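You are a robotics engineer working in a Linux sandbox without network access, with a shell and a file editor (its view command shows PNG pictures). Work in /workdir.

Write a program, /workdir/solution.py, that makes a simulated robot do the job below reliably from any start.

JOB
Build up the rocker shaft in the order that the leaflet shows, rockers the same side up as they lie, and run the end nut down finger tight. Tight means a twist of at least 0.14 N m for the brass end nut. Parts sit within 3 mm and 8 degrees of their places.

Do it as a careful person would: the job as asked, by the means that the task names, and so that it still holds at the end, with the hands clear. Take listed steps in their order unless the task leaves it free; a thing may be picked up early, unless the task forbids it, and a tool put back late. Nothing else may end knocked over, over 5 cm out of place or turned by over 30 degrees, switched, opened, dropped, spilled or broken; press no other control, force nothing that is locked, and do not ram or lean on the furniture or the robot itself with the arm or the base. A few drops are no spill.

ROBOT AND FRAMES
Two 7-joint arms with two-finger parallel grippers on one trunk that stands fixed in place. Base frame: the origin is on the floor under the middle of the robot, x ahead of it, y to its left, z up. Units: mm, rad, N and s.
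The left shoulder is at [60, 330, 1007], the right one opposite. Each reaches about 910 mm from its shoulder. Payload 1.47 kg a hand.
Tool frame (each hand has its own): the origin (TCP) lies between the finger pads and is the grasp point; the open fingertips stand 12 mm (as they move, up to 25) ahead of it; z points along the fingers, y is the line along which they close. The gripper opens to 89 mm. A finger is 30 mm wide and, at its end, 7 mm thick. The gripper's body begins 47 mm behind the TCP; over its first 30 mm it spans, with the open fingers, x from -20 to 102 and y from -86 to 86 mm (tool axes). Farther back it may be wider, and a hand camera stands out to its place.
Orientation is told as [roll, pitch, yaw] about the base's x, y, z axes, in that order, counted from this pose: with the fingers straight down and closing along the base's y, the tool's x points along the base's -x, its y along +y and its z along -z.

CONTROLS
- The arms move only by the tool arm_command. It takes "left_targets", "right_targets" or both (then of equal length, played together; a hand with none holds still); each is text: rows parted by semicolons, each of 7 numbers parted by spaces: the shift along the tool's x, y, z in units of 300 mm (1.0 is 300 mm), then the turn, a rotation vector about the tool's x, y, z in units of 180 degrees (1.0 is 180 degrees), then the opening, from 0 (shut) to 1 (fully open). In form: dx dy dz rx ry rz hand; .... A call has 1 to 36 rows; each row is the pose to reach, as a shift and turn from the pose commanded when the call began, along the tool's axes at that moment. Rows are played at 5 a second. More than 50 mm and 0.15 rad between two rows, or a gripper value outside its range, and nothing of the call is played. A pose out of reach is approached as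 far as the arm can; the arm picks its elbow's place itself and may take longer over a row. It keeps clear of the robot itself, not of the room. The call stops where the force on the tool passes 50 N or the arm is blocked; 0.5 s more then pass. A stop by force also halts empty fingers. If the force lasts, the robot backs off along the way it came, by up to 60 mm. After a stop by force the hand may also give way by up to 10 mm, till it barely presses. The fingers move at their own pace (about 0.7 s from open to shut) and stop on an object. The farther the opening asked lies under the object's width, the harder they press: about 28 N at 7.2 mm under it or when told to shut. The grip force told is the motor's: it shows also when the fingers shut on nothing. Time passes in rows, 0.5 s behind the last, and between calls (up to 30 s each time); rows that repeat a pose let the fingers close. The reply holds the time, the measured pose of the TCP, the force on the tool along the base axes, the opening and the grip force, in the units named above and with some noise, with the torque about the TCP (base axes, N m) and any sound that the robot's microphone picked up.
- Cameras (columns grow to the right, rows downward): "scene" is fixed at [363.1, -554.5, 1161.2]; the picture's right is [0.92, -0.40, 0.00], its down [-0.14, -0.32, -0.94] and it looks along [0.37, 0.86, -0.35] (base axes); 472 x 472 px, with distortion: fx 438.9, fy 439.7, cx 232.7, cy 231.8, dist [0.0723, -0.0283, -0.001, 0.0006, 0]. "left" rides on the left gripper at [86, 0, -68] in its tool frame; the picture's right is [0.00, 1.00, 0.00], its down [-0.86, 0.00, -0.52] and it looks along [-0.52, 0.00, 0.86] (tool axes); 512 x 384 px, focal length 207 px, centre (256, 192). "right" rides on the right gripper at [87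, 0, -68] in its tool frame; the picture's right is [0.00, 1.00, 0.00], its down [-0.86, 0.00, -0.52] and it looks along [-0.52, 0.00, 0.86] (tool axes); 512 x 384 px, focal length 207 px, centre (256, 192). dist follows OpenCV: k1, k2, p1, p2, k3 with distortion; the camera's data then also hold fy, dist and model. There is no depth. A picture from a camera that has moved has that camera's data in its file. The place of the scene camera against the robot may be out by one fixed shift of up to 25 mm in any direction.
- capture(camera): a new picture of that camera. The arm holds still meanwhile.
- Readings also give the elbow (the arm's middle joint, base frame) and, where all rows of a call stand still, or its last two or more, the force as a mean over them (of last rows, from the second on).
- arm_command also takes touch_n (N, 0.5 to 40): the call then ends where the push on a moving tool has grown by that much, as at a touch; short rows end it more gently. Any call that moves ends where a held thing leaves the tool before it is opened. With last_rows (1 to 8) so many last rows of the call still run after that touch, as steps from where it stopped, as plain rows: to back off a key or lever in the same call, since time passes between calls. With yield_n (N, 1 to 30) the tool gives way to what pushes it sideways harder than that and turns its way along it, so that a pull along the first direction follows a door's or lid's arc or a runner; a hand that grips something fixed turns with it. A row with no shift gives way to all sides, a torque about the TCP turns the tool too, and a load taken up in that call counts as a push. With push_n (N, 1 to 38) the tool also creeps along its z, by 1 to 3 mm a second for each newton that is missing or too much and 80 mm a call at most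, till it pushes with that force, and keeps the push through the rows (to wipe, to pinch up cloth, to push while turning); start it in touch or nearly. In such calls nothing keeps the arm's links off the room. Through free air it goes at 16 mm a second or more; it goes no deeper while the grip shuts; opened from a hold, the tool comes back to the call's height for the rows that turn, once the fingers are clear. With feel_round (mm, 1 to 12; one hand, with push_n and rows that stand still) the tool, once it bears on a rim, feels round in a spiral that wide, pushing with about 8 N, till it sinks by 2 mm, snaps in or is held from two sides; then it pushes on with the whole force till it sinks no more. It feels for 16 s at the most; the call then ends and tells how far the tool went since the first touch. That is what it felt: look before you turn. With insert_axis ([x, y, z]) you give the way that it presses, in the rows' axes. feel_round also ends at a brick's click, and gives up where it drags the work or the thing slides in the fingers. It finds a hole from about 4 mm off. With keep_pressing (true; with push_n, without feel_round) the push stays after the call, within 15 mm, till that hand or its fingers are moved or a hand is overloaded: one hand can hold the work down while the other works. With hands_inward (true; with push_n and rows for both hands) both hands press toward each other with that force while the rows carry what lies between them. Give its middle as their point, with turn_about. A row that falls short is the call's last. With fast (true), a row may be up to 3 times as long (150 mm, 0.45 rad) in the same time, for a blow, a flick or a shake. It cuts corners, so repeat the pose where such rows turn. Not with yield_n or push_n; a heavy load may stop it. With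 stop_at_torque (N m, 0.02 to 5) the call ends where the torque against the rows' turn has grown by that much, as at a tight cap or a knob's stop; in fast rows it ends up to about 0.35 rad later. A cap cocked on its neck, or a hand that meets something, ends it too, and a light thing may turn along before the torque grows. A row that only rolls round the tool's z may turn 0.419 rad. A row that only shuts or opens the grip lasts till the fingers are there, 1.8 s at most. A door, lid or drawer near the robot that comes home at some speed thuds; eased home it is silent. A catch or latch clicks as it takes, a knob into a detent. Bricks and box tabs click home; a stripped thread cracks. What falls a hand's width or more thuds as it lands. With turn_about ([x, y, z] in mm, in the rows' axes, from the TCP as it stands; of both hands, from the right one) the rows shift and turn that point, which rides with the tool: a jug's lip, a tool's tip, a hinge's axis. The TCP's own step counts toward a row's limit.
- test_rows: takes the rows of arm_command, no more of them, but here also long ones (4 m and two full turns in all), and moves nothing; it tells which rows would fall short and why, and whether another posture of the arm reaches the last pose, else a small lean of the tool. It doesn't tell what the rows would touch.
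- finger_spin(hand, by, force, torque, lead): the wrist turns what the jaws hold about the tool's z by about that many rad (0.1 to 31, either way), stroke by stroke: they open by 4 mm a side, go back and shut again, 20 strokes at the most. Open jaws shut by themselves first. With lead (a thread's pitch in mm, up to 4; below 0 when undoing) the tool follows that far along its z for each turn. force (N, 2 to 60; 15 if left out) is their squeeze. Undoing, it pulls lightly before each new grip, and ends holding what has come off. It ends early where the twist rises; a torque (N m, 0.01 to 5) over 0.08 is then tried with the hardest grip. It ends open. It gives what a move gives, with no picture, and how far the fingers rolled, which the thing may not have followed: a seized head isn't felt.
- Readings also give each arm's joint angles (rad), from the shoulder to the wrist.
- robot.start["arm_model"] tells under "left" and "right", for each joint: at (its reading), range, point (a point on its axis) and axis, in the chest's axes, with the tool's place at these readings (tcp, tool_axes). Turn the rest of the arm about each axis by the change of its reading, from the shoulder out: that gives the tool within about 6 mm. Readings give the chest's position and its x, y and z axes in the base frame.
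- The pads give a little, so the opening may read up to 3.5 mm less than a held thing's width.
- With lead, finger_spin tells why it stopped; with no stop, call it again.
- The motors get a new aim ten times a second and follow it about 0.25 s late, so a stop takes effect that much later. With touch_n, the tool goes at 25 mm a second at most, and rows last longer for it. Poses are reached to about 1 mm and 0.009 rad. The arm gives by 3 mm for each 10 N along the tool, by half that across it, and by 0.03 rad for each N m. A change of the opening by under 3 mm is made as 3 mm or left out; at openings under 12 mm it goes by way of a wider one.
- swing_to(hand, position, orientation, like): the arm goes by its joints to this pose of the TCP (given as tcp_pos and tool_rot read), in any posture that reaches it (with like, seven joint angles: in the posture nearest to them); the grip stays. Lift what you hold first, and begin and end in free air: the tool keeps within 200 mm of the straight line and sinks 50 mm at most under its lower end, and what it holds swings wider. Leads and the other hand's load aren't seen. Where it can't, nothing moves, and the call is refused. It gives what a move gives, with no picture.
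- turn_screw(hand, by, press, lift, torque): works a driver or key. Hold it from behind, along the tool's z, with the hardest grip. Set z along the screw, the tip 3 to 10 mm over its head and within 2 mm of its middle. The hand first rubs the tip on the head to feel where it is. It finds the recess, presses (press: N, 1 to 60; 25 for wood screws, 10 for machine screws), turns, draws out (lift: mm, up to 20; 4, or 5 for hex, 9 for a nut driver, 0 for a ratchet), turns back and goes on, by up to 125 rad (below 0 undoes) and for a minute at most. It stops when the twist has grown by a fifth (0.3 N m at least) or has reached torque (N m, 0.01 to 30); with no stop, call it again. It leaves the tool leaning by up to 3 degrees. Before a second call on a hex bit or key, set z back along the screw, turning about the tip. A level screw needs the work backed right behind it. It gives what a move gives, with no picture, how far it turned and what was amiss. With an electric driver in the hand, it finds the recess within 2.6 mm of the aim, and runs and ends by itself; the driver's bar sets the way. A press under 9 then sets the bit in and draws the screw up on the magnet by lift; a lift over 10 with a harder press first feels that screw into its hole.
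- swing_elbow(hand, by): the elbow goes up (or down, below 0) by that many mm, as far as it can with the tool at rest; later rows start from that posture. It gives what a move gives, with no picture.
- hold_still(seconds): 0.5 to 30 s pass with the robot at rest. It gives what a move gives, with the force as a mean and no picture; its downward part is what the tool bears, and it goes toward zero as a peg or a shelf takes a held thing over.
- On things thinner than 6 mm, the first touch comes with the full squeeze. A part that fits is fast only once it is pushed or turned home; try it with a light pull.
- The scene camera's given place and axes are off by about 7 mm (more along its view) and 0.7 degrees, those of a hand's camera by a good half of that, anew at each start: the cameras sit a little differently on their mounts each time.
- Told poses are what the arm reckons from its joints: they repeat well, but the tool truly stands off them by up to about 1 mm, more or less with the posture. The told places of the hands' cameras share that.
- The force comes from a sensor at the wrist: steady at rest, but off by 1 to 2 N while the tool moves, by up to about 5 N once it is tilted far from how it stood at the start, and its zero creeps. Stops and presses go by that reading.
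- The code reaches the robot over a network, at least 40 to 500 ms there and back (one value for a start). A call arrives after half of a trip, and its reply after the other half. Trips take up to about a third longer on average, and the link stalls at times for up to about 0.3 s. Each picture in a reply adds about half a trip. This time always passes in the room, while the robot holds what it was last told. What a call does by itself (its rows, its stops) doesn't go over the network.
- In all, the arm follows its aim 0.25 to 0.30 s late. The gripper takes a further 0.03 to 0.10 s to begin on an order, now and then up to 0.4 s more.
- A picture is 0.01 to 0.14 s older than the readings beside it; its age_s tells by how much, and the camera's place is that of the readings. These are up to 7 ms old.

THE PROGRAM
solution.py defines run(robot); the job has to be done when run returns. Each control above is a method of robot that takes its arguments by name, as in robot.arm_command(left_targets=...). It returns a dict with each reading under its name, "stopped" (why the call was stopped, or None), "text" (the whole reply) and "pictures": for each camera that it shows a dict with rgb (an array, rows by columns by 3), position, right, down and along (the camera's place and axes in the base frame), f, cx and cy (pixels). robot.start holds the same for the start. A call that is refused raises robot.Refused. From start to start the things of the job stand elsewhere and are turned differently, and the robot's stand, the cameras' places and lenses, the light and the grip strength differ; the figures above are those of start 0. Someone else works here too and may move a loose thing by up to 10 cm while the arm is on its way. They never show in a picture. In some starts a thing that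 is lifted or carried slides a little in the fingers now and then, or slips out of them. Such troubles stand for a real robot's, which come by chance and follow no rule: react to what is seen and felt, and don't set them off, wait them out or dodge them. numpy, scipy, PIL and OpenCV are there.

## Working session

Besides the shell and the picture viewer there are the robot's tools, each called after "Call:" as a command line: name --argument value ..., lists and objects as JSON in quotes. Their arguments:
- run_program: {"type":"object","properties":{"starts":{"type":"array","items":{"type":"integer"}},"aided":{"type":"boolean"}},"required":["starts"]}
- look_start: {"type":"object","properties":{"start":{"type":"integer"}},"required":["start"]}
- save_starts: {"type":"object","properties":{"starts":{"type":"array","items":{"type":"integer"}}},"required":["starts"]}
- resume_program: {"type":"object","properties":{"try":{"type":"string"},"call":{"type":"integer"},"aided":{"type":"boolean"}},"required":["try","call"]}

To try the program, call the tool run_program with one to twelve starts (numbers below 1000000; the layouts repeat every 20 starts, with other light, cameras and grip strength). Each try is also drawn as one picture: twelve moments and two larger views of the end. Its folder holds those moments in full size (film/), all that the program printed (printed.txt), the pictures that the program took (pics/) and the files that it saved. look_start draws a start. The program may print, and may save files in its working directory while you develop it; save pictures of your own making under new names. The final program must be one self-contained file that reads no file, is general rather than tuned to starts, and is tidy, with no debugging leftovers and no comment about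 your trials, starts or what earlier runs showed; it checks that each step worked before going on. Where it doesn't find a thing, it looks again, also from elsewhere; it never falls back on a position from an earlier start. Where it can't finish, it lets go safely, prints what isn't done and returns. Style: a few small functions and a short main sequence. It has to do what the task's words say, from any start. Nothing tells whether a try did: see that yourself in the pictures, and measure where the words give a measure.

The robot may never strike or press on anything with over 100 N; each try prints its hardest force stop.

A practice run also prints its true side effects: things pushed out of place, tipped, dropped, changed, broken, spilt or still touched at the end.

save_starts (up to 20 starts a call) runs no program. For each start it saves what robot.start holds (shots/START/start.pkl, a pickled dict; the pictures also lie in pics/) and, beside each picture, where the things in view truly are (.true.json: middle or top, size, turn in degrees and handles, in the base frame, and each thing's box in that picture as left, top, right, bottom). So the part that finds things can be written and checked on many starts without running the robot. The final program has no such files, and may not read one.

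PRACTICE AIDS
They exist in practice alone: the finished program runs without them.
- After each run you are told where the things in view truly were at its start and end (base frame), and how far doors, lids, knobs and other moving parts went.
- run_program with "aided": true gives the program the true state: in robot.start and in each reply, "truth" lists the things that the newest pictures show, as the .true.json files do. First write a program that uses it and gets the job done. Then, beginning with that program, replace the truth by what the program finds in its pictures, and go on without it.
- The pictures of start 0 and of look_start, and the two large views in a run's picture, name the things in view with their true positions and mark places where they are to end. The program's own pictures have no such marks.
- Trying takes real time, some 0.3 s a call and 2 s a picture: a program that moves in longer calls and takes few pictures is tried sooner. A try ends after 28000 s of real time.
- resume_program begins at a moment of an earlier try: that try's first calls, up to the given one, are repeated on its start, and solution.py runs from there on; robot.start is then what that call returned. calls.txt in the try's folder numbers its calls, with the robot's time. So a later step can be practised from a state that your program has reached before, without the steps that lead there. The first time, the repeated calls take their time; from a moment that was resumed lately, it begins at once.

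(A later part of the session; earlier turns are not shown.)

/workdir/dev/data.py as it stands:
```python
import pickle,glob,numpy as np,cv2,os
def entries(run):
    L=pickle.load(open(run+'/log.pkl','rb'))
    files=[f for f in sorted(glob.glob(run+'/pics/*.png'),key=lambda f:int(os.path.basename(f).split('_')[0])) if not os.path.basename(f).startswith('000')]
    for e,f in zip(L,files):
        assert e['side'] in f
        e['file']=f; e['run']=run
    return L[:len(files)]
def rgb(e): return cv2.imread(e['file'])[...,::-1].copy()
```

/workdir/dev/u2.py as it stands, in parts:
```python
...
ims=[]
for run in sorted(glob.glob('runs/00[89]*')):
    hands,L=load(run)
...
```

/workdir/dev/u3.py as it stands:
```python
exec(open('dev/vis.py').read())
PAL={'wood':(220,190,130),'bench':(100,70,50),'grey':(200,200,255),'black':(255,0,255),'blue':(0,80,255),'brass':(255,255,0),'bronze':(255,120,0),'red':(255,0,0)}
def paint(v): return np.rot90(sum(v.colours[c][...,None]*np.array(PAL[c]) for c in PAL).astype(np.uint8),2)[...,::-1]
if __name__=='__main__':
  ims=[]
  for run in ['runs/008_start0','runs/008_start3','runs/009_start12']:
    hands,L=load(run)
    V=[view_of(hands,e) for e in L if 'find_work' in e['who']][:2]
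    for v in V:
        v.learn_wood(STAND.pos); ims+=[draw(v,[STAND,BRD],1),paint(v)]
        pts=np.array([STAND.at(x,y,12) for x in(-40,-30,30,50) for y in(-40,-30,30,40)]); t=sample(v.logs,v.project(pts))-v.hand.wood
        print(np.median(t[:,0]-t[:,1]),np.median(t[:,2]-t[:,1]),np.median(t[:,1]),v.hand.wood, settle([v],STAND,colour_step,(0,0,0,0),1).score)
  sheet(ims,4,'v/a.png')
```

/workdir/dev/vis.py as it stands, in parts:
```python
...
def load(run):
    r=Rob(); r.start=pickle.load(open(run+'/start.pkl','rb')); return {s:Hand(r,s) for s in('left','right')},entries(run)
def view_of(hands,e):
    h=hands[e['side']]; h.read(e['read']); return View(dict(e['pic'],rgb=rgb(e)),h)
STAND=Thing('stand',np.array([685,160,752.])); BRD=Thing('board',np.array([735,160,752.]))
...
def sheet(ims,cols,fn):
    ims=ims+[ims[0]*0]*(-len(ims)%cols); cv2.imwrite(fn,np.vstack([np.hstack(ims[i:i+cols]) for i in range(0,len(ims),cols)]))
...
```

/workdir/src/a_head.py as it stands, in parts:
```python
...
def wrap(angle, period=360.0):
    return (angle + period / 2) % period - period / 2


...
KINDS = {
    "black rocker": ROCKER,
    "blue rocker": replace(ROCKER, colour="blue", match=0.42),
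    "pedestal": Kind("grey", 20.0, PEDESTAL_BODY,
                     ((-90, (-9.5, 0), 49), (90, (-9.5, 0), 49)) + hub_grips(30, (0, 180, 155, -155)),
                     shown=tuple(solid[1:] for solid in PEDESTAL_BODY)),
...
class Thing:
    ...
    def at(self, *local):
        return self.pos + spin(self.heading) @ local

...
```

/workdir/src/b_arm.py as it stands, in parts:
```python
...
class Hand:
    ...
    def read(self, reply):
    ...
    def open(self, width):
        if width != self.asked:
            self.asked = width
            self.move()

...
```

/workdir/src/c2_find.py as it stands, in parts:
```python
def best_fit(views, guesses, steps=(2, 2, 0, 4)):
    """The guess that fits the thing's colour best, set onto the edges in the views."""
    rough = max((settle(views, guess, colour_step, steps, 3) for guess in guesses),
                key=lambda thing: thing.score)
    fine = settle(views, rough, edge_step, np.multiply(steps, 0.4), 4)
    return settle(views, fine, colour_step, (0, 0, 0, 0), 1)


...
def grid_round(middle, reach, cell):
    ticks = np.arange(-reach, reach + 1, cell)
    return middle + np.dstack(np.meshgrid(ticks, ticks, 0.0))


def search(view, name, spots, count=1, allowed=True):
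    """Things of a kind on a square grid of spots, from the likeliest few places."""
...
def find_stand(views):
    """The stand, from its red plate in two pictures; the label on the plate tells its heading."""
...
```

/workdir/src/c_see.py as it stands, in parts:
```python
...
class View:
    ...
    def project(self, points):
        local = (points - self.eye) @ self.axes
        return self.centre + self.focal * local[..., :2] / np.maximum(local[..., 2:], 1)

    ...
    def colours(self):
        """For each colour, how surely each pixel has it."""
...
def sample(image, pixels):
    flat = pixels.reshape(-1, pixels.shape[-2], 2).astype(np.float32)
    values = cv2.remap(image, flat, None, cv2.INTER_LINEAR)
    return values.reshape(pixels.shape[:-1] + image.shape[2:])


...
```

```bash
cd /workdir; sed -n '/#22[89] /,/#258 /p' runs/013_start16/printed.txt | cut -c1-250; echo; sed -n '/#190 /,/#232 /p' runs/013_start3/printed.txt | cut -c1-230
```

```text
   #228 t480 persist>bring_over_shaft>travel>swing l swing p[506.2, 409.0, 1191.7] w28.8 F[1.3, 0.3, -1.2] q[-0.1, -0.7, 0.0, 2.6, 0.7, 0.1, 2.5]  
   #229 persist>bring_over_shaft>travel>swing REFUSED it found no way there; nothing moved
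   #230 t483 persist>bring_over_shaft>travel>swing l swing p[743.5, 307.7, 1051.5] w28.8 F[0.8, 0.3, -1.0] q[0.1, 0.3, -0.1, 1.8, 0.2, 0.4, 2.9]  
   #231 persist>bring_over_shaft>travel>swing REFUSED it found no way there; nothing moved
   #232 t486 persist>bring_over_shaft>travel>swing l swing p[583.7, 307.8, 1051.5] w28.8 F[0.9, 0.3, -1.2] q[-0.1, -0.3, 0.1, 2.4, 0.2, 0.3, 2.9]  
   #233 persist>bring_over_shaft>travel>swing REFUSED it found no way there; nothing moved
   #234 t488 persist>bring_over_shaft>travel>swing l swing p[506.0, 410.0, 1193.6] w28.8 F[1.1, 0.3, -0.9] q[-0.1, -0.7, 0.0, 2.6, 0.6, 0.1, 2.5]  
   #235 persist>bring_over_shaft>travel>swing REFUSED it found no way there; nothing moved
   #236 t491 persist>bring_over_shaft>travel>swing l swing p[743.9, 307.5, 1051.7] w28.8 F[0.8, 0.2, -1.0] q[0.1, 0.3, -0.1, 1.8, 0.2, 0.4, 2.9]  
   #237 persist>bring_over_shaft>travel>swing REFUSED it found no way there; nothing moved
   #238 t493 persist>bring_over_shaft>travel>swing l swing p[743.9, 307.6, 1051.5] w28.8 F[0.9, 0.4, -1.1] q[0.1, 0.3, -0.1, 1.8, 0.2, 0.4, 2.9]  
   #239 persist>bring_over_shaft>travel>swing REFUSED it found no way there; nothing moved
   #240 t495 persist>bring_over_shaft>travel>swing l swing p[583.6, 307.5, 1051.9] w28.8 F[0.9, 0.4, -1.1] q[-0.1, -0.3, 0.2, 2.4, 0.2, 0.3, 2.9]  
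   #241 persist>bring_over_shaft>travel>swing REFUSED it found no way there; nothing moved
   #242 t498 persist>bring_over_shaft>travel>swing l swing p[506.7, 408.9, 1192.3] w28.8 F[1.3, 0.3, -0.8] q[-0.1, -0.7, 0.0, 2.6, 0.7, 0.1, 2.5]  
   #243 persist>bring_over_shaft>travel>swing REFUSED it found no way there; nothing moved
   #244 t500 persist>bring_over_shaft>travel>swing l swing p[584.0, 306.7, 1050.4] w28.8 F[0.9, 0.6, -0.8] q[-0.1, -0.3, 0.2, 2.4, 0.2, 0.3, 2.9]  
   #245 t507 persist>bring_over_shaft>travel>swing l swing p[367.9, 157.8, 1051.0] w28.8 F[0.8, 0.4, -1.1] q[0.7, -0.9, 0.1, 2.7, -0.6, 0.8, -2.1]  
   #246 t509 persist>bring_over_shaft>travel>swing l swing p[568.6, 158.5, 1055.8] w28.8 F[0.6, 0.5, -0.8] q[0.4, -0.2, -0.0, 2.3, -0.5, 0.5, -2.4]  
   #247 persist>bring_over_shaft picture
   #248 t511 persist>bring_over_shaft l arm_c p[678.3, 157.0, 1056.3] w28.8 F[0.9, 0.0, -1.0] q[0.3, 0.1, -0.0, 1.9, -0.4, 0.5, -2.5]  
   #249 t515 persist>slide_on>sink l arm_c p[677.8, 158.1, 1033.6] w28.8 F[0.3, 1.3, -0.9] q[0.3, 0.2, -0.1, 1.9, -0.5, 0.4, -2.5] stopped in row 11 (left hand): the force on the tool changed by as much as was asked; the commanded pose now lies on th
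   #250 t518 persist>slide_on>feel_down l arm_c p[678.4, 158.5, 1028.0] w28.8 F[1.3, 1.4, 0.6] q[0.3, 0.2, -0.1, 2.0, -0.5, 0.4, -2.5] stopped in row 1 (left hand): it sank and bears again, or is held from two sides; the commanded pose is now the mea
   #251 t519 persist>slide_on>sink l arm_c p[678.6, 158.5, 1027.6] w28.8 F[1.8, 0.5, -0.4] q[0.3, 0.2, -0.1, 2.0, -0.5, 0.4, -2.5] stopped in row 3 (left hand): the force on the tool changed by as much as was asked; the commanded pose now lies on the
   #252 t521 persist>slide_on>sink l arm_c p[678.5, 158.6, 1027.6] w28.8 F[0.9, 0.5, -0.1] q[0.3, 0.2, -0.1, 2.0, -0.5, 0.4, -2.5] stopped in row 3 (left hand): the force on the tool changed by as much as was asked; the commanded pose now lies on the
   #253 t522 persist>slide_on>sink l arm_c p[678.5, 158.6, 1027.4] w28.8 F[0.7, 0.4, -0.2] q[0.3, 0.2, -0.1, 2.0, -0.5, 0.4, -2.5] stopped in row 3 (left hand): the force on the tool changed by as much as was asked; the commanded pose now lies on the
   #254 t524 persist>inspect>open l arm_c p[678.5, 158.6, 1027.3] w44.3 F[0.7, 0.4, 0.0] q[0.3, 0.2, -0.1, 2.0, -0.5, 0.4, -2.5]  
   #255 t525 persist>inspect l arm_c p[678.5, 158.6, 1027.4] w44.3 F[0.9, 0.3, -0.2] q[0.3, 0.2, -0.1, 2.0, -0.5, 0.4, -2.5]  
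   #256 t526 persist>inspect l arm_c p[678.2, 157.5, 1077.9] w44.3 F[0.8, 0.4, -0.5] q[0.3, 0.1, -0.0, 1.9, -0.4, 0.5, -2.6]  
   #257 persist>inspect picture
   #258 t529 persist>inspect>back_off l arm_c p[578.2, 157.8, 1078.1] w44.3 F[0.7, 0.2, -0.1] q[0.4, -0.2, 0.0, 2.2, -0.5, 0.5, -2.4]  

   #190 persist>fetch>survey picture
   #191 t350 persist>fetch>pick_up>go>travel>swing l swing p[761.2, 422.7, 872.7] w88.8 F[0.1, 0.5, 0.4] q[-0.4, 1.0, 0.2, 1.0, 0.6, 1.3, 1.4]  
   #192 t351 persist>fetch>pick_up>open l arm_c p[761.3, 422.4, 872.1] w41.6 F[0.1, 0.1, 0.2] q[-0.4, 1.0, 0.2, 1.0, 0.6, 1.3, 1.4]  
   #193 persist>fetch>pick_up picture
FOUND black rocker [764.74775234 413.68512456 751.59301758] -4.0000000000000115 0.3408248722553253
   #194 t352 persist>fetch>pick_up>close_on l arm_c p[763.1, 420.9, 816.9] w41.6 F[0.1, 0.1, 0.8] q[-0.4, 1.1, 0.2, 1.0, 0.6, 1.2, 1.3]  
   #195 t355 persist>fetch>pick_up>close_on l arm_c p[762.5, 420.6, 781.6] w41.6 F[0.2, -0.2, 0.5] q[-0.4, 1.1, 0.2, 1.0, 0.6, 1.1, 1.3]  
   #196 t356 persist>fetch>pick_up>close_on>open l arm_c p[762.5, 420.7, 781.9] w27.2 F[-0.2, 0.0, 0.5] q[-0.4, 1.1, 0.2, 1.0, 0.6, 1.1, 1.3]  
   #197 t357 persist>fetch>pick_up l arm_c p[761.7, 421.0, 871.7] w27.2 F[-0.3, -0.2, -0.5] q[-0.4, 1.0, 0.2, 0.9, 0.6, 1.3, 1.4]  
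   #198 t359 persist>bring_over_shaft>travel>swing l swing p[653.6, 276.0, 1049.5] w0.0 F[-0.3, 0.3, 1.5] q[-0.2, 0.2, 0.0, 1.7, 0.7, 1.1, 1.5] stopped (left hand): the held thing left the tool; the commanded pose is now the measu
   #199 t361 persist>bring_over_shaft>travel>swing l swing p[721.6, 421.6, 1051.1] w0.0 F[0.1, 0.1, 0.2] q[-0.4, 0.7, 0.1, 0.9, 0.6, 1.5, 1.5]  
   #200 t363 persist>bring_over_shaft>travel>swing l swing p[640.1, 268.0, 1056.9] w0.0 F[0.5, -0.1, 0.5] q[-0.2, 0.2, 0.1, 1.7, 0.7, 1.1, 1.6]  
the black rocker slipped from the fingers; trying again
   #201 t364 persist>empty_hands>open l arm_c p[640.1, 267.8, 1056.0] w44.8 F[0.1, 0.0, 0.5] q[-0.2, 0.2, 0.1, 1.7, 0.7, 1.1, 1.6]  
   #202 t367 persist>fetch>survey>go>park>travel>swing l swing p[420.1, 300.6, 1037.2] w44.8 F[0.3, 0.0, 0.5] q[-0.1, -0.7, 0.0, 2.6, 0.5, 0.9, 2.1]  
   #203 t370 persist>fetch>survey>go>travel>swing r swing p[601.5, -37.5, 991.9] w39.2 F[-0.4, 0.9, -0.5] q[0.5, 0.5, -0.1, 1.4, 0.1, 1.3, 2.0]  
   #204 t372 persist>fetch>survey>open r arm_c p[601.6, -36.6, 992.0] w88.8 F[-0.4, 1.0, -0.3] q[0.5, 0.5, -0.1, 1.4, 0.1, 1.3, 2.0]  
   #205 persist>fetch>survey picture
no black rocker was found within reach; trying again
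   #206 t376 persist>fetch>survey>go>park>travel>swing r swing p[420.1, -300.4, 1037.1] w88.8 F[-0.7, 1.2, -0.1] q[-0.1, -0.7, -0.0, 2.6, 0.5, 0.9, 2.1]  
   #207 t378 persist>fetch>survey>go>travel>swing l swing p[642.3, 483.4, 951.5] w44.8 F[-0.1, 0.3, 0.3] q[-0.2, 0.5, -0.1, 1.4, 0.1, 1.3, 1.2]  
   #208 t380 persist>fetch>survey>open l arm_c p[642.2, 483.1, 951.5] w88.8 F[-0.2, 0.3, 0.2] q[-0.2, 0.5, -0.1, 1.4, 0.1, 1.2, 1.2]  
   #209 persist>fetch>survey picture
   #210 t383 persist>fetch>survey>go>park>travel>swing l swing p[420.0, 300.2, 1036.9] w88.8 F[0.0, 0.2, 0.4] q[-0.1, -0.7, 0.0, 2.6, 0.5, 0.9, 2.1]  
   #211 t385 persist>fetch>survey>go>travel>swing r swing p[642.6, -156.3, 951.2] w88.8 F[-0.5, 0.7, 0.4] q[0.3, 0.5, -0.1, 1.5, 0.1, 1.2, 1.8]  
   #212 persist>fetch>survey picture
   #213 t389 persist>fetch>pick_up>go>park>travel>swing r swing p[419.6, -300.6, 1037.5] w88.8 F[-0.3, 1.5, 0.0] q[-0.1, -0.7, -0.0, 2.6, 0.5, 0.9, 2.1]  
   #214 t392 persist>fetch>pick_up>go>travel>swing l swing p[650.7, 263.1, 872.2] w88.8 F[-0.2, -0.1, 0.6] q[-0.2, 0.6, 0.1, 1.7, 0.7, 1.1, 1.1]  
   #215 t393 persist>fetch>pick_up>open l arm_c p[649.9, 262.9, 871.7] w42.4 F[0.0, 0.1, 0.5] q[-0.2, 0.6, 0.1, 1.7, 0.7, 1.1, 1.1]  
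   #216 persist>fetch>pick_up picture
FOUND black rocker [649.74775234 254.58512456 751.59301758] 344.0 0.33939728140830994
   #217 t394 persist>fetch>pick_up>close_on l arm_c p[649.5, 260.8, 817.0] w42.4 F[-0.2, 0.0, 0.5] q[-0.2, 0.6, 0.2, 1.7, 0.8, 1.0, 1.1]  
   #218 t397 persist>fetch>pick_up>close_on l arm_c p[649.9, 261.5, 781.8] w42.4 F[0.0, 0.0, 0.7] q[-0.2, 0.7, 0.2, 1.7, 0.8, 0.9, 1.0]  
   #219 t398 persist>fetch>pick_up>close_on>open l arm_c p[649.9, 261.5, 781.9] w27.2 F[-0.1, 0.2, 0.7] q[-0.2, 0.7, 0.2, 1.7, 0.8, 0.9, 1.0]  
   #220 t399 persist>fetch>pick_up l arm_c p[650.3, 260.9, 872.4] w27.2 F[0.0, 0.1, -0.4] q[-0.2, 0.5, 0.1, 1.7, 0.7, 1.0, 1.1]  
   #221 t401 persist>bring_over_shaft>travel>swing l swing p[640.1, 267.8, 1056.6] w27.2 F[-0.2, -0.2, -0.1] q[-0.2, 0.2, 0.1, 1.7, 0.7, 1.1, 1.6]  
   #222 persist>bring_over_shaft picture
   #223 t403 persist>bring_over_shaft l arm_c p[681.7, 166.8, 1056.7] w27.2 F[0.1, -0.1, -0.5] q[-0.0, 0.3, 0.2, 1.6, 0.7, 1.0, 1.7]  
   #224 t407 persist>slide_on>sink l arm_c p[682.6, 165.9, 1028.0] w27.2 F[0.4, -0.4, 1.3] q[-0.0, 0.3, 0.2, 1.6, 0.7, 1.0, 1.7] stopped in row 14 (left hand): the force on the tool changed by as much as was asked; the commanded p
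   #225 t408 persist>slide_on>sink l arm_c p[682.3, 166.0, 1027.9] w27.2 F[0.1, -0.1, 1.1] q[-0.0, 0.3, 0.2, 1.6, 0.7, 0.9, 1.7] stopped in row 3 (left hand): the force on the tool changed by as much as was asked; the commanded po
   #226 t409 persist>slide_on>sink l arm_c p[682.5, 165.9, 1028.1] w27.2 F[0.7, -2.2, 1.7] q[-0.0, 0.3, 0.2, 1.6, 0.7, 1.0, 1.7] stopped in row 3 (left hand): the force on the tool changed by as much as was asked; the commanded po
   #227 t410 persist>slide_on>sink l arm_c p[682.4, 166.1, 1027.9] w27.2 F[0.3, -2.2, 2.1] q[-0.0, 0.3, 0.2, 1.6, 0.7, 1.0, 1.7] stopped in row 3 (left hand): the force on the tool changed by as much as was asked; the commanded po
   #228 t411 persist>inspect>open l arm_c p[681.3, 167.2, 1028.1] w41.6 F[-0.1, -0.2, 0.7] q[-0.0, 0.3, 0.2, 1.6, 0.7, 1.0, 1.7]  
   #229 t412 persist>inspect l arm_c p[680.6, 168.1, 1028.1] w41.6 F[0.0, -0.2, 0.7] q[-0.0, 0.3, 0.1, 1.6, 0.7, 1.0, 1.7]  
   #230 t414 persist>inspect l arm_c p[682.5, 165.5, 1061.5] w41.6 F[-0.1, 0.0, 0.6] q[-0.0, 0.3, 0.1, 1.6, 0.7, 1.0, 1.8]  
   #231 persist>inspect picture
   #232 t416 persist>inspect>back_off l arm_c p[643.0, 256.8, 1061.8] w41.6 F[-0.1, -0.5, 0.7] q[-0.2, 0.2, 0.1, 1.7, 0.7, 1.1, 1.6]  
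```

```bash
cd /workdir; cat dev/u13.py; cat dev/show.py; cat dev/stub.py; cat dev/vis.py | head -60
```

```text
exec(open('dev/vis.py').read())
for run in sorted(glob.glob(sys.argv[1])):
    hands,L=load(run)
    V=[view_of(hands,e) for e in L if 'find_work' in e['who']][:2]
    st=find_stand(V); b=find_board(V,st)
    out=[]
    for e in L:
        if 'bring_over' in e['who']:
            t=[t for t in e['truth'] if t['centre'][2]>1015]
            if t: out.append('%s %d/%d'%(t[0]['name'][:3],wrap(t[0]['yaw']+90) if t[0]['name'][:3] in('bla','blu','all') else 0,t[0]['tilt']))
    print(run[-7:],st.pos-STAND.pos,b.pos-BRD.pos,'%.1f %.2f'%(b.heading,b.score),' '.join(out))
exec(open('dev/u3.py').read().split("if __name__")[0])
# usage: run n1 n2 ...  : pictures with colour maps
ims=[]
for spec in sys.argv[1:]:
    run,ns=spec.split(':'); hands,L=load('runs/'+run); set_wood(hands,L)
    for n in ns.split(','):
        e=min(L,key=lambda e:abs(e['n']-int(n.rstrip('c')))); v=view_of(hands,e)
        T=[Thing(*t) for k,t in e['things'].items()]
        print(run,e['n'],e['who'],[(t.name,t.pos,round(t.heading)) for t in T],[(t['name'][:5],t['centre'],t['yaw'],t['tilt']) for t in e['truth'] or [] if t['tilt']>3 and 'leaf' not in t['name']])
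        ims.append(draw(v,T,1))
        if n.endswith('c'): ims.append(paint(v))
sheet(ims,min(4,len(ims)),'v/a.png')
# ---- truth stubs
import pickle, time
def calibrate(picture, hand): return None
class View:
    def __init__(self, picture, hand): self.hand=hand
TNAME={'black exhaust rocker':'black rocker','alloy pedestal':'pedestal','blue inlet rocker':'blue rocker','yellow spacer spring':'spring','bronze thrust collar':'collar','brass end nut':'nut','rocker shaft stand':'stand'}
def true_things(truth):
    out=[]
    for t in truth:
        if t['name'] not in TNAME: continue
        n=TNAME[t['name']]; c=np.array(t['centre'],float); y=t['yaw']
        if 'rocker' in n: c=c-5*toward(y)-1.0*toward(y+90)
        if n=='pedestal': c=c+9.5*toward(y+90)
        c[2]=t['foot_top_z'][0]; out.append(Thing(n,c,wrap(y+90),float(t['tilt'])))
    return out
def find_work(hands):
    for hand in hands:
        hand.swing(posture(hand, hand.rest, -40 * hand.outward, 30))
    for hand in hands: hand.look()
    st=[t for t in true_things(hands[0].robot.start['truth']) if t.name=='stand'][0]
    return st, Thing('board',st.at(50,0,0),0.)
def relocate_stand(view, stand):
    return ([t for t in true_things(REC.truth) if t.name=='stand']+[stand])[0]
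def find_parts(view, bench):
    return [t for t in true_things(REC.truth) if t.name!='stand' and t.distance(bench.stand)>20]
def locate(view, part):
    c=[t for t in true_things(REC.truth) if t.name==part.name and t.distance(part)<8]
    if not c: return None
    t=c[0]; h=part.heading if t.kind.period==0 else part.heading+wrap(t.heading-part.heading,t.kind.period)
    return replace(t,heading=h)
def read_seat(view, bench, seat):
    c=[t for t in true_things(REC.truth) if t.name==seat.name and np.linalg.norm(t.pos-seat.pos)<8]
    print('SEATED',seat.name,[( (t.pos-seat.pos).round(1).tolist(),t.heading,t.score) for t in c])
    return c[0] if c else None
import sys,time; sys.path.insert(0,'dev')
from data import *
for f in ('a_head','b_arm','c_see','c2_find','d_plan'): exec(open(f'src/{f}.py').read())
src=open('dev/stub.py').read(); exec(src[src.index('TNAME'):src.index('def find_work')])
np.set_printoptions(precision=2,suppress=True,linewidth=170)
class Rob: pass
def load(run):
    r=Rob(); r.start=pickle.load(open(run+'/start.pkl','rb')); return {s:Hand(r,s) for s in('left','right')},entries(run)
def view_of(hands,e):
    h=hands[e['side']]; h.read(e['read']); return View(dict(e['pic'],rgb=rgb(e)),h)
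STAND=Thing('stand',np.array([685,160,752.])); BRD=Thing('board',np.array([735,160,752.]))
def draw(view,things,sc=3,crop=None):
    im=cv2.resize(np.clip(view.rgb*1.3,0,255).astype(np.uint8),None,fx=sc,fy=sc,interpolation=cv2.INTER_CUBIC)
    for t in things:
        for p in view.project(outline(view,t.solids(True))[0]): cv2.circle(im,tuple(((p+.5)*sc).astype(int)),1,(0,255,0),-1)
    if crop:
        c=np.clip(view.project(things[0].pos+[0,0,8]),crop,[511-crop,383-crop]).astype(int); im=im[(c[1]-crop)*sc:(c[1]+crop)*sc,(c[0]-crop)*sc:(c[0]+crop)*sc]
    return np.rot90(im,2)[...,::-1]
def sheet(ims,cols,fn):
    ims=ims+[ims[0]*0]*(-len(ims)%cols); cv2.imwrite(fn,np.vstack([np.hstack(ims[i:i+cols]) for i in range(0,len(ims),cols)]))
def set_wood(hands,L):
    for e in L:
        if 'survey' in e['who'] and hands[e['side']].wood is None:
            v=view_of(hands,e); g=np.array(list(product(range(-130,131,10),range(-300,301,10),[0])))+BRD.pos; u=v.project(g)
            hands[e['side']].wood=np.median(sample(v.logs,u)[sample(v.free,u)>.9],0)
```

```bash
cd /workdir; cat > dev/u14.py <<'EOF'
exec(open('dev/vis.py').read())
import re
for run in sorted(glob.glob(sys.argv[1])):
    L=entries(run); lines={}
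    for l in open(run+'/printed.txt'):
        m=re.match(r'   #(\d+) t\S+ (\S+) . \S+ p(\[.*?\]) w(\S+) F(\[.*?\])',l)
        if m: lines[int(m[1])]=(m[2],np.array(eval(m[3])),float(m[4]),np.array(eval(m[5])))
    prev=None
    for e in L:
        if 'bring_over' in e['who']:
            t=[t for t in e['truth'] if t['centre'][2]>1015]; prev=(e['n'],t[0]) if t else None
        if 'inspect' in e['who'] and prev and prev[1]['name'][:3] in sys.argv[2].split(','):
            seat=Thing(*e['things']['seat'])
            c=[t for t in e['truth'] if t['name']==prev[1]['name'] and abs(t['foot_top_z'][0]-seat.pos[2])<6 and abs(t['centre'][1]-160)<30]
            if not c: continue
            ns=[n for n in range(prev[0],e['n']) if n in lines]
            op=[n for n in ns if 'open' in lines[n][0]][0]
            print(run[-7:],prev[1]['name'][:3],'z%d'%seat.pos[2],'gate %d/%d'%(wrap(prev[1]['yaw']+90),prev[1]['tilt']),'seated %d'%wrap(c[0]['yaw']+90),'feel' if any('feel' in lines[n][0] for n in ns) else '    ','over',lines[ns[0]][1][:2],'d',lines[op-1][1][:2]-lines[ns[0]][1][:2],'F',lines[op-1][3]-lines[op][3],'open shift',lines[op][1]-lines[op-1][1])
EOF
python dev/u14.py 'runs/01[23]*' bla,blu
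```

```text
start14 bla z777 gate -1/1 seated -2 feel over [684.1 165.9] d [-1.  -0.1] F [ 0.1  0.1 -1.1] open shift [ 0.  -0.1  0.2]
start15 bla z777 gate 0/0 seated -1 feel over [683.  164.7] d [-0.6 -0.2] F [ 0.1  0.1 -1.3] open shift [0.  0.1 0.1]
start16 bla z776 gate -1/0 seated -2      over [682.4 164.2] d [ 0.6 -0.7] F [ 0.   0.3 -1.1] open shift [ 0.   0.  -0.2]
start17 bla z776 gate 0/0 seated -1 feel over [681.5 164.7] d [0.9 1.3] F [-0.8  2.  -0.8] open shift [-0.5 -0.8  0.5]
start12 bla z776 gate -1/0 seated -3 feel over [683.  165.8] d [ 0.4 -1.5] F [-2.  -1.2 -0.5] open shift [0.4 0.4 0.3]
start14 bla z777 gate -1/1 seated -1 feel over [684.6 166. ] d [-1.1 -0.9] F [-0.3 -0.1 -1.2] open shift [ 0.  -0.1  0.1]
start14 blu z813 gate -1/0 seated 0      over [682.9 156.1] d [ 0.3 -0.3] F [ 0.3 -0.5 -0.8] open shift [0. 0. 0.]
start14 bla z859 gate 0/1 seated -6 feel over [683.8 167.3] d [-0.7 -1.1] F [-0.2  0.1 -0.7] open shift [ 0.  -0.1  1.2]
start14 blu z895 gate -1/0 seated -1      over [683.3 155.6] d [ 0.  -0.2] F [ 0.  -0.4 -0.8] open shift [0.1 0.1 0.1]
start14 bla z941 gate 0/0 seated -2      over [683.7 166.4] d [-0.4 -0.4] F [ 0.3 -3.   0. ] open shift [ 0.1  0.3 -0.2]
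start14 blu z977 gate -1/0 seated 0      over [683.6 155.4] d [-0.3  0.3] F [ 0.1 -0.2 -0.9] open shift [0.  0.  0.1]
start15 bla z777 gate 0/0 seated -1 feel over [683.4 163.9] d [-0.4  1.1] F [ 0.1  0.1 -0.9] open shift [0.1 0.  0.1]
start15 blu z813 gate -2/0 seated -2      over [682.8 154.1] d [ 0.4 -0.3] F [ 0.  -0.1 -0.8] open shift [-0.1  0.1 -0.1]
start15 bla z859 gate 0/0 seated 0 feel over [683.  165.9] d [-0.1 -1.7] F [ 0.2  0.3 -0.3] open shift [ 0.  -0.4  0.3]
start15 blu z895 gate -2/1 seated -1      over [682.7 154.4] d [0.8 0.3] F [-0.1  0.1 -0.8] open shift [-0.1 -0.1 -1. ]
start15 bla z941 gate 0/0 seated 1 feel over [684.1 165. ] d [-1.3 -1.2] F [ 0.2 -0.3  1. ] open shift [ 0.1  0.  -0.1]
start15 blu z977 gate -1/0 seated -2 feel over [683.7 154.3] d [-0.6 -0.6] F [ 0.1 -0.1  0.5] open shift [ 0.   0.  -0.2]
start16 bla z777 gate 0/0 seated -2 feel over [683.  163.5] d [-0.3  0.2] F [ 0.5  2.1 -0.3] open shift [ 0.1 -0.7 -1.2]
start16 blu z813 gate -2/0 seated -2      over [682.8 152.9] d [-0.4  0.5] F [ 0.   0.  -0.9] open shift [0.  0.1 0. ]
start16 bla z859 gate -2/0 seated -6      over [682.7 164. ] d [0.  0.2] F [ 2.4 -0.6  0.4] open shift [-0.5 -0.5 -0.7]
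start16 blu z895 gate -2/0 seated -1      over [682.5 152.6] d [-0.1  0. ] F [-0.3  0.1 -1.2] open shift [0.1 0.  0.3]
start16 bla z941 gate 0/0 seated -2      over [682.9 164.6] d [ 0.  -0.7] F [ 1.4 -2.5 -0.3] open shift [-0.6  1.3 -0.6]
start17 bla z776 gate -1/0 seated -1 feel over [682.4 163.7] d [0.3 2.7] F [-2.1 -1.1 -0.5] open shift [0.4 0.4 0.3]
start17 blu z812 gate -1/1 seated -1      over [683.1 153.4] d [-0.2 -0.1] F [-0.3  0.9 -1. ] open shift [ 0.1 -0.1  0.2]
start17 bla z858 gate 0/0 seated 0 feel over [682.2 167.4] d [ 0.  -0.4] F [ 0.  -0.1  0.1] open shift [0. 0. 0.]
start17 blu z894 gate -2/0 seated -2 feel over [684.2 154.9] d [-1.  -0.8] F [-0.1  0.1 -1. ] open shift [ 0.3  0.1 -0.6]
start17 bla z940 gate 0/0 seated 0      over [682.2 167.1] d [ 0.2 -0.5] F [-0.1  0.  -0.9] open shift [0.  0.  0.1]
start17 blu z976 gate -1/0 seated -1 feel over [683.6 153.7] d [-1.   0.1] F [0.3 1.  0.9] open shift [ 0.   0.  -0.2]
_start3 bla z777 gate 0/0 seated 0      over [682.  164.5] d [0.5 0.6] F [ 0.3  1.1 -1.5] open shift [ 0.1 -0.1  0.2]
_start3 blu z813 gate -1/0 seated -1      over [681.5 153.8] d [0.4 0.1] F [ 0.  -0.2 -1.3] open shift [0.  0.1 0.2]
_start3 bla z859 gate 1/0 seated 0 feel over [681.6 165.5] d [ 0.9 -0.1] F [ 2.4 -2.2  0.5] open shift [-1.   1.1 -0.6]
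_start3 blu z895 gate -2/1 seated -2 feel over [682.3 154.2] d [ 0.  -0.4] F [-0.5 -0.3 -0.5] open shift [0. 0. 0.]
```

```bash
cd /workdir; for r in runs/*; do n=$(grep -c "left the tool" $r/printed.txt); [ $n -gt 0 ] && echo "$r $n $(grep 'left the tool' $r/printed.txt | cut -c1-110 | tr '\n' ';')"; done; python dev/u13.py 'runs/013*'; ls runs/007_start23; tail -5 runs/007_start23/printed.txt | cut -c1-200;  tail -5 runs/007_start32/printed.txt | cut -c1-200
```

```text
runs/004_start12 1 left go [ 661.6  224.4 1052.5] -> [ 661.3  225.  1050.8] err 1.8 0.003 F [-0.1  0.2  0.4] w 20.0 q [ 0.08   0.;
runs/006_start3 4 right go [ 619.3 -110.8  922.2] -> [ 618.8 -110.6  921.5] err 0.9 0.003 F [-0.7  1.1  0.1] w 0.0 q [-0.154  0.;  SLIDE at [0, 0, 140] dt 3.0 [   1.4   -3.1 -139.9] tilt 0 yaw -75.0 w 0.0 stopped in row 2 (right hand): the;right go [ 767.3 -110.8  862.2] -> [ 766.9 -109.6  832.5] err 29.7 0.005 F [-0.9  1.  -0.4] w 0.0 q [0.    0.9;  SLIDE at [0, 0, 80] dt 1.8 [ -9.   -3.1 -20.2] tilt 0 yaw -100.0 w 0.0 stopped in row 1 (right hand): the he;
runs/007_start12 8 right go [ 620.3 -109.8  817.2] -> [ 620.3 -109.7  817.5] err 0.3 0.006 F [-0.4 -0.3  0.1] w 0.0 q [-0.143  0.;  SLIDE at [0, 0, 35] dt 1.2 [  3.6  -0.8 -35.8] tilt 0 yaw -79.0 w 0.0 stopped in row 1 (right hand): the hel;right go [ 689.2 -108.4 1052.2] -> [ 689.  -107.2 1052.3] err 1.2 0.009 F [-0.4 -0.3 -0.1] w 0.0 q [0.002 0.34;  SLIDE at [0, 0, 270] dt 8.3 [  -0.9  -14.  -269.9] tilt 0 yaw -62.0 w 0.0 stopped in row 4 (right hand): the;right go [ 624.4 -108.2 1052.2] -> [ 625.2 -108.6 1023.6] err 28.6 0.007 F [-0.8 -0.4  0.7] w 0.0 q [-0.143  0;  SLIDE at [0, 0, 270] dt 9.1 [   1.4   -3.8 -242. ] tilt 0 yaw -62.0 w 0.0 stopped in row 4 (right hand): the;right go [ 630.8 -108.8 1052.2] -> [ 631.  -109.1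 1051.4] err 0.9 0.003 F [-0.4 -0.4 -0.3] w 0.0 q [-0.182  0.;  SLIDE at [0, 0, 270] dt 6.9 [  -0.    -5.9 -269.1] tilt 0 yaw -44.0 w 0.0 stopped in row 2 (right hand): the;
runs/007_start3 2 right go [763.4 -15.8 812.2] -> [764.1 -15.9 850.6] err 38.4 0.007 F [-1.2  0.6  0.3] w 0.0 q [0.208 0.991 0.1;  SLIDE at [0, 0, 30] dt 9.4 [ -1.7   1.6 -67.8] tilt 0 yaw -86.0 w 0.0 stopped in row 3 (right hand): the hel;
runs/013_start3 1    #198 t359 persist>bring_over_shaft>travel>swing l swing p[653.6, 276.0, 1049.5] w0.0 F[-0.3, 0.3, 1.5] q[-0;
start12 [ 5.73 -2.88 -5.16] [ 7.58 81.07 -5.16] -0.2 0.15 bla -1/0 all 1/0
start14 [-0.92  0.89  2.99] [ 2.43 -0.06  2.99] -0.2 0.36 bla -1/1 all 1/0 blu -1/0 yel 0/0 bla 0/1 all 1/0 blu -1/0 yel 0/0 bla 0/0 all 1/0 blu -1/0 bro 0/0 bra 0/1
start15 [-1.39 -0.77 -0.24] [ 2.56  0.63 -0.24] -0.3 0.33 bla 0/0 all 0/1 blu -2/0 yel 0/0 bla 0/0 all 0/1 blu -2/1 yel 0/0 bla 0/0 all 1/0 blu -1/0 bro 0/0 bra 0/0
start16 [ 0.26 -7.53 -3.09] [ 7.01 -3.23 -3.09] 0.3 0.24 bla 0/0 all 0/0 blu -2/0 yel 0/0 bla -2/0 all 1/0 blu -2/0 yel 0/0 bla 0/0 all 0/9
start17 [ 2.35 -1.23 -3.88] [-0.25  2.47 -3.88] 0.5 0.28 bla -1/0 all 0/0 blu -1/1 yel 0/1 bla 0/0 all 2/0 blu -2/0 yel 0/0 bla 0/0 all 0/0 blu -1/0 bro 0/0 bra 0/0
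_start3 [ 5.6  -5.66 -8.12] [ 6.81  3.44 -8.12] 0.0 0.24 bla 0/0 all 1/0 blu -1/0 yel 0/0 bla 1/0 all 1/0 blu -2/1 yel 0/0 bla -4/12
calls.txt
film
film.png
log.pkl
pics
printed.txt
solution.py
right go [766.4 -16.8 782.2] -> [764.9 -16.3 780.8] err 2.1 0.007 F [ 0.  -1.8  0.8] w 32.1 q [0.161 1.136 0.257 1.025 0.574 0.731 1.676] stopped in row 7 (right hand): the force on the tool changed b
right go [764.9 -16.3 780.8] -> [764.8 -16.3 780.8] err 0.1 0.004 F [ 0.1 -1.4  0.6] w 44.7 q [0.157 1.129 0.264 1.044 0.585 0.712 1.667] None
right go [764.8 -16.3 830.8] -> [764.8 -16.7 830.5] err 0.5 0.010 F [ 0.3 -1.8 -0.2] w 44.7 q [0.159 1.04  0.243 1.056 0.567 0.782 1.721] None
  BACK [767.0, -11.0, 757.0] -91.0 0
done                                                                                                                                                                                                    
right go [762.4 -14.8 782.2] -> [762.9 -14.7 782.9] err 0.8 0.002 F [-1.1  0.6  1.6] w 31.9 q [0.209 1.11  0.169 1.045 0.688 0.738 1.63 ] None
right go [762.9 -14.7 782.9] -> [763.1 -14.9 781.9] err 1.0 0.002 F [-0.5  0.7  0.6] w 45.0 q [0.209 1.114 0.169 1.045 0.688 0.737 1.628] None
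right go [763.1 -14.9 831.9] -> [762.2 -14.8 831.7] err 0.9 0.002 F [-0.3  0.4  0.1] w 45.0 q [0.213 1.018 0.152 1.075 0.672 0.791 1.682] None
  BACK [764.0, -9.0, 757.0] -91.0 0
done                                                                                                                                                                                                    
```

```bash
cd /workdir; for r in 006_start3 007_start12 007_start3; do echo == $r; grep -E "SLIDE|BACK|PICK|LOST" runs/$r/printed.txt | sed 's/stopped.*//' | awk '{k=$0; sub(/at \[[^]]*\] dt [0-9.]+/,"",k); if(k!=p) print; p=k}' | cut -c1-110 | head -40; done; sed -n 1,200p runs/007_start12/solution.py | grep -n "SLIDE" 
```

```text
== 006_start3
  BACK [769.0, -110.0, 760.0] -86.0 0
  BACK [620.0, -20.0, 767.0] -90.0 0
  BACK [691.0, -106.0, 760.0] -98.0 0
  BACK [691.0, -20.0, 767.0] -90.0 0
  SLIDE at [0, 0, 140] dt 3.0 [   1.4   -3.1 -139.9] tilt 0 yaw -75.0 w 0.0 
  BACK [626.0, -108.0, 760.0] -75.0 0
  BACK [765.0, -10.0, 757.0] -90.0 0
  BACK [770.0, -110.0, 760.0] -86.0 0
  BACK [621.0, -20.0, 767.0] -90.0 0
  BACK [693.0, -106.0, 760.0] -98.0 0
  BACK [691.0, -20.0, 767.0] -90.0 0
  BACK [627.0, -108.0, 760.0] -75.0 0
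  BACK [765.0, -11.0, 757.0] -90.0 0
  SLIDE at [0, 0, 40] dt 1.0 [  1.8   4.1 -30.8] tilt 20 yaw -84.0 w 27.6  []
  SLIDE at [0, 0, 80] dt 1.8 [ -9.   -3.1 -20.2] tilt 0 yaw -100.0 w 0.0 
  BACK [767.0, -115.0, 760.0] -100.0 0
  BACK [621.0, -21.0, 767.0] -85.0 0
  BACK [693.0, -107.0, 760.0] -97.0 0
  BACK [690.0, -21.0, 767.0] -81.0 0
  BACK [628.0, -109.0, 760.0] -74.0 0
  BACK [765.0, -12.0, 757.0] -90.0 0
== 007_start12
  BACK [768.0, -109.0, 760.0] -83.0 0
  BACK [621.0, -20.0, 767.0] -90.0 0
  BACK [692.0, -106.0, 760.0] -98.0 0
  BACK [690.0, -20.0, 767.0] -90.0 0
  BACK [623.0, -109.0, 760.0] -85.0 0
  BACK [765.0, -11.0, 757.0] -90.0 0
  BACK [769.0, -109.0, 760.0] -83.0 0
  BACK [621.0, -21.0, 767.0] -91.0 0
  BACK [692.0, -106.0, 760.0] -98.0 0
  BACK [690.0, -20.0, 767.0] -82.0 0
  SLIDE at [0, 0, 35] dt 1.2 [  3.6  -0.8 -35.8] tilt 0 yaw -79.0 w 0.0 
  BACK [625.0, -106.0, 760.0] -79.0 0
  BACK [766.0, -12.0, 757.0] -90.0 0
  BACK [770.0, -108.0, 760.0] -80.0 0
  BACK [621.0, -21.0, 767.0] -90.0 0
  BACK [692.0, -108.0, 760.0] -94.0 0
  BACK [691.0, -21.0, 767.0] -81.0 0
  BACK [627.0, -107.0, 760.0] -77.0 0
  BACK [771.0, -108.0, 760.0] -78.0 0
  BACK [622.0, -20.0, 767.0] -90.0 0
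  SLIDE at [0, 0, 270] dt 8.3 [  -0.9  -14.  -269.9] tilt 0 yaw -62.0 w 0.0 
  BACK [704.0, -114.0, 760.0] -62.0 0
  BACK [692.0, -21.0, 767.0] -81.0 0
  SLIDE at [0, 0, 270] dt 9.1 [   1.4   -3.8 -242. ] tilt 0 yaw -62.0 w 0.0 
  BACK [633.0, -107.0, 760.0] -62.0 0
  BACK [772.0, -109.0, 760.0] -77.0 0
  BACK [621.0, -21.0, 767.0] -100.0 0
  BACK [704.0, -113.0, 760.0] -63.0 0
  BACK [692.0, -21.0, 767.0] -80.0 0
  SLIDE at [0, 0, 270] dt 6.9 [  -0.    -5.9 -269.1] tilt 0 yaw -44.0 w 0.0 
  BACK [640.0, -106.0, 760.0] -44.0 0
  BACK [772.0, -109.0, 760.0] -76.0 0
  SLIDE at [0, 0, 270] dt 8.4 [-2.3  0.3  2.6] tilt 0 yaw -104.0 w 24.8  []
  BACK [621.0, -23.0, 767.0] -104.0 0
  BACK [706.0, -113.0, 760.0] -62.0 0
  SLIDE at [0, 0, 270] dt 8.9 [-1.6  0.4  1.3] tilt 1 yaw -76.0 w 24.8  []
  BACK [692.0, -21.0, 767.0] -76.0 0
  BACK [773.0, -109.0, 760.0] -76.0 0
  BACK [621.0, -23.0, 767.0] -104.0 0
  BACK [708.0, -112.0, 760.0] -60.0 0
== 007_start3
  BACK [768.0, -109.0, 760.0] -85.0 0
  BACK [620.0, -20.0, 767.0] -89.0 0
  BACK [692.0, -105.0, 760.0] -97.0 0
  BACK [691.0, -20.0, 767.0] -90.0 0
  BACK [623.0, -110.0, 760.0] -86.0 0
  SLIDE at [0, 0, 30] dt 9.4 [ -1.7   1.6 -67.8] tilt 0 yaw -86.0 w 0.0 
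  BACK [764.0, -11.0, 757.0] -86.0 0
  BACK [769.0, -110.0, 760.0] -85.0 0
  BACK [620.0, -22.0, 767.0] -89.0 0
  BACK [693.0, -104.0, 760.0] -97.0 0
  BACK [691.0, -21.0, 767.0] -89.0 0
  BACK [624.0, -111.0, 760.0] -86.0 0
  BACK [764.0, -11.0, 757.0] -85.0 0
  BACK [770.0, -111.0, 760.0] -85.0 0
  BACK [620.0, -21.0, 767.0] -89.0 0
  BACK [694.0, -105.0, 760.0] -97.0 0
  BACK [691.0, -22.0, 767.0] -89.0 0
  BACK [624.0, -111.0, 760.0] -86.0 0
  BACK [764.0, -11.0, 757.0] -81.0 0
  BACK [772.0, -111.0, 760.0] -85.0 0
  BACK [620.0, -21.0, 767.0] -83.0 0
  BACK [696.0, -106.0, 760.0] -97.0 0
  BACK [691.0, -22.0, 767.0] -88.0 0
  BACK [625.0, -110.0, 760.0] -87.0 0
  BACK [765.0, -10.0, 757.0] -80.0 0
  BACK [773.0, -111.0, 760.0] -85.0 0
  BACK [620.0, -22.0, 767.0] -82.0 0
  BACK [698.0, -107.0, 760.0] -97.0 0
  BACK [691.0, -22.0, 767.0] -88.0 0
  BACK [627.0, -109.0, 760.0] -87.0 0
  BACK [765.0, -11.0, 757.0] -78.0 0
  BACK [774.0, -111.0, 760.0] -85.0 0
  BACK [621.0, -22.0, 767.0] -82.0 0
  BACK [699.0, -109.0, 760.0] -96.0 0
  BACK [692.0, -23.0, 767.0] -85.0 0
  BACK [627.0, -111.0, 760.0] -86.0 0
  BACK [766.0, -11.0, 757.0] -77.0 0
  BACK [775.0, -111.0, 760.0] -85.0 0
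  BACK [622.0, -21.0, 767.0] -81.0 0
  BACK [700.0, -109.0, 760.0] -96.0 0
64:            if np.linalg.norm(rr-last)>1.8 or A.r['stopped']: print('  SLIDE at',d,'dt %.1f'%(A.r['t']-t0),(rr-last).round(1),'tilt',t['tilt'],'yaw',t['yaw'],'w',A.width,(A.r['stopped'] or '')[:60],[l for l in A.r['text'].split('\n') if 'sound' in l or 'thud' in l])
```

```bash
cd /workdir; cat > dev/u15.py <<'EOF'
exec(open('dev/vis.py').read())
ims=[]
for run in sys.argv[1:]:
    hands,L=load('runs/'+run)
    V=[view_of(hands,e) for e in L if 'find_work' in e['who']][:2]
    st=find_stand(V)
    for v in V:
        g=np.dstack(np.meshgrid(np.arange(-420,421,2),np.arange(-230,231,2),0.))[...,[1,0,2]][::-1,::-1]+BRD.pos
        u=v.project(g); im=sample(v.rgb,u); y=sample(v.colours['yellowish'],u); w=sample(v.colours['wood'],u)
        ims+= [np.clip(im*1.2,0,255).astype(np.uint8)[...,::-1], np.dstack([y*255]*3).astype(np.uint8), np.dstack([w*255]*3).astype(np.uint8)]
sheet(ims,3,'v/a.png')
EOF
python dev/u15.py 013_start12 013_start16
```

```text
(no output)
```

View /workdir/v/a.png

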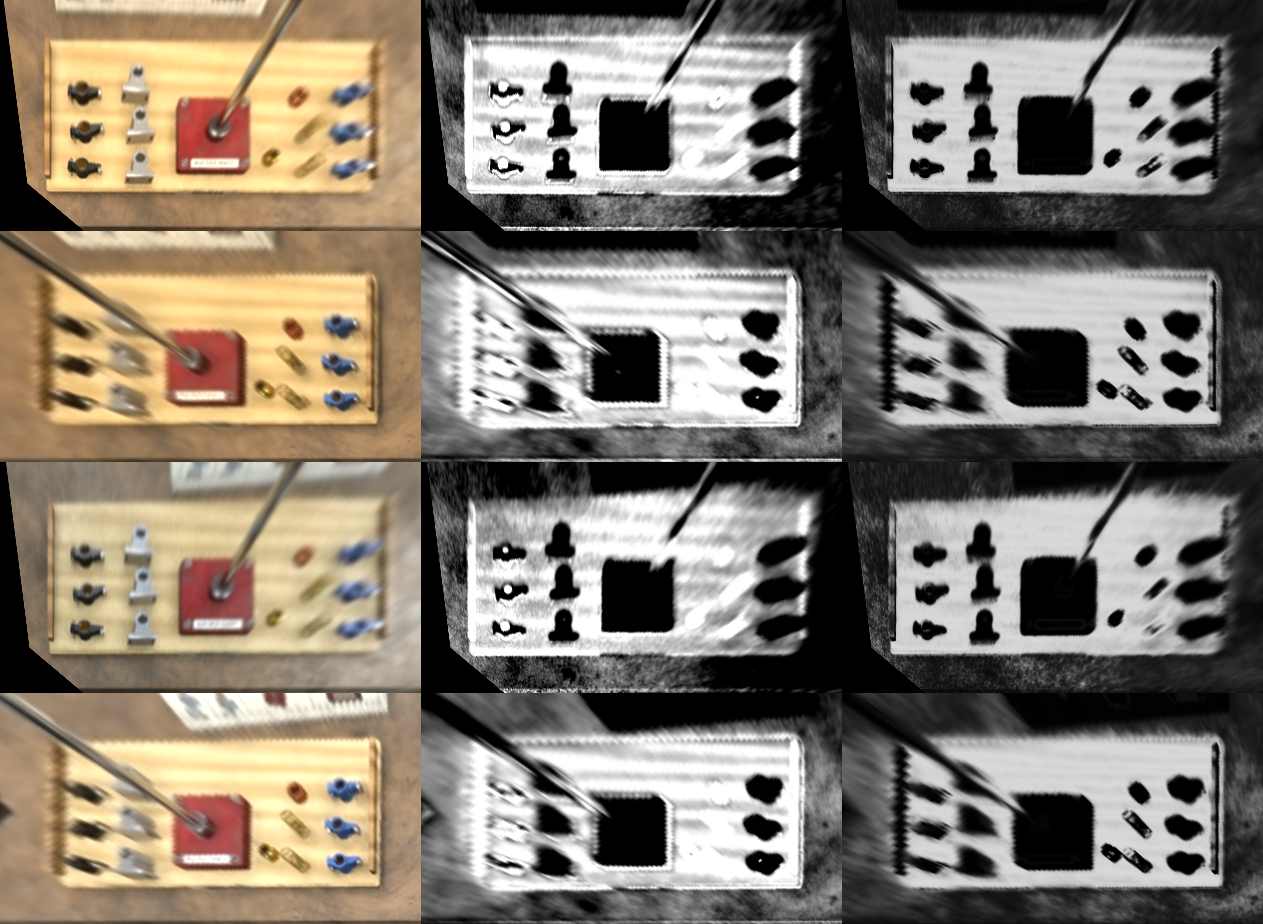

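```bash
cd /workdir; cat > dev/u16.py <<'EOF'
exec(open('dev/vis.py').read())
def fb(views, stand):
    boards = [board for view in views for board in search(view, "board", grid_round(stand.pos, 600, 15))]
    if not boards: return None
    rough = max(boards, key=lambda board: board.score)
    board = best_fit(views, [replace(rough, pos=rough.at(0, y, 0)) for y in range(-96,97,24)], (4, 4, 0, 0.5))
    return replace(board, heading=wrap(board.heading, 180))
for run in sorted(glob.glob('runs/00[89]*')+glob.glob('runs/01[23]*')):
    hands,L=load(run)
    V=[view_of(hands,e) for e in L if 'find_work' in e['who']][:2]
    st=find_stand(V); out=[]
    for col in ('yellowish','wood'):
        KINDS['board']=replace(KINDS['board'],colour=col); t=time.time()
        b=fb(V,st); out.append('%s %s'%((b.pos-BRD.pos)[:2],'%.1f %.2f %.1fs'%(b.heading,b.score,time.time()-t)) if b else 'None')
    print(run[-9:],st.pos-STAND.pos,' | '.join(out))
EOF
python dev/u16.py
```

```text
08_start0 [ 4.11 -0.12 -1.62] [ 6.46 -4.72] 0.2 0.21 0.1s | [  6.21 -10.82] 0.3 0.45 0.1sTraceback (most recent call last):
  File "/workdir/dev/u16.py", line 14, in <module>
    b=fb(V,st); out.append('%s %s'%((b.pos-BRD.pos)[:2],'%.1f %.2f %.1fs'%(b.heading,b.score,time.time()-t)) if b else 'None')
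  File "/workdir/dev/u16.py", line 3, in fb
    boards = [board for view in views for board in search(view, "board", grid_round(stand.pos, 600, 15))]
                                                                                    ^^^^^^^^^
AttributeError: 'NoneType' object has no attribute 'pos'
```

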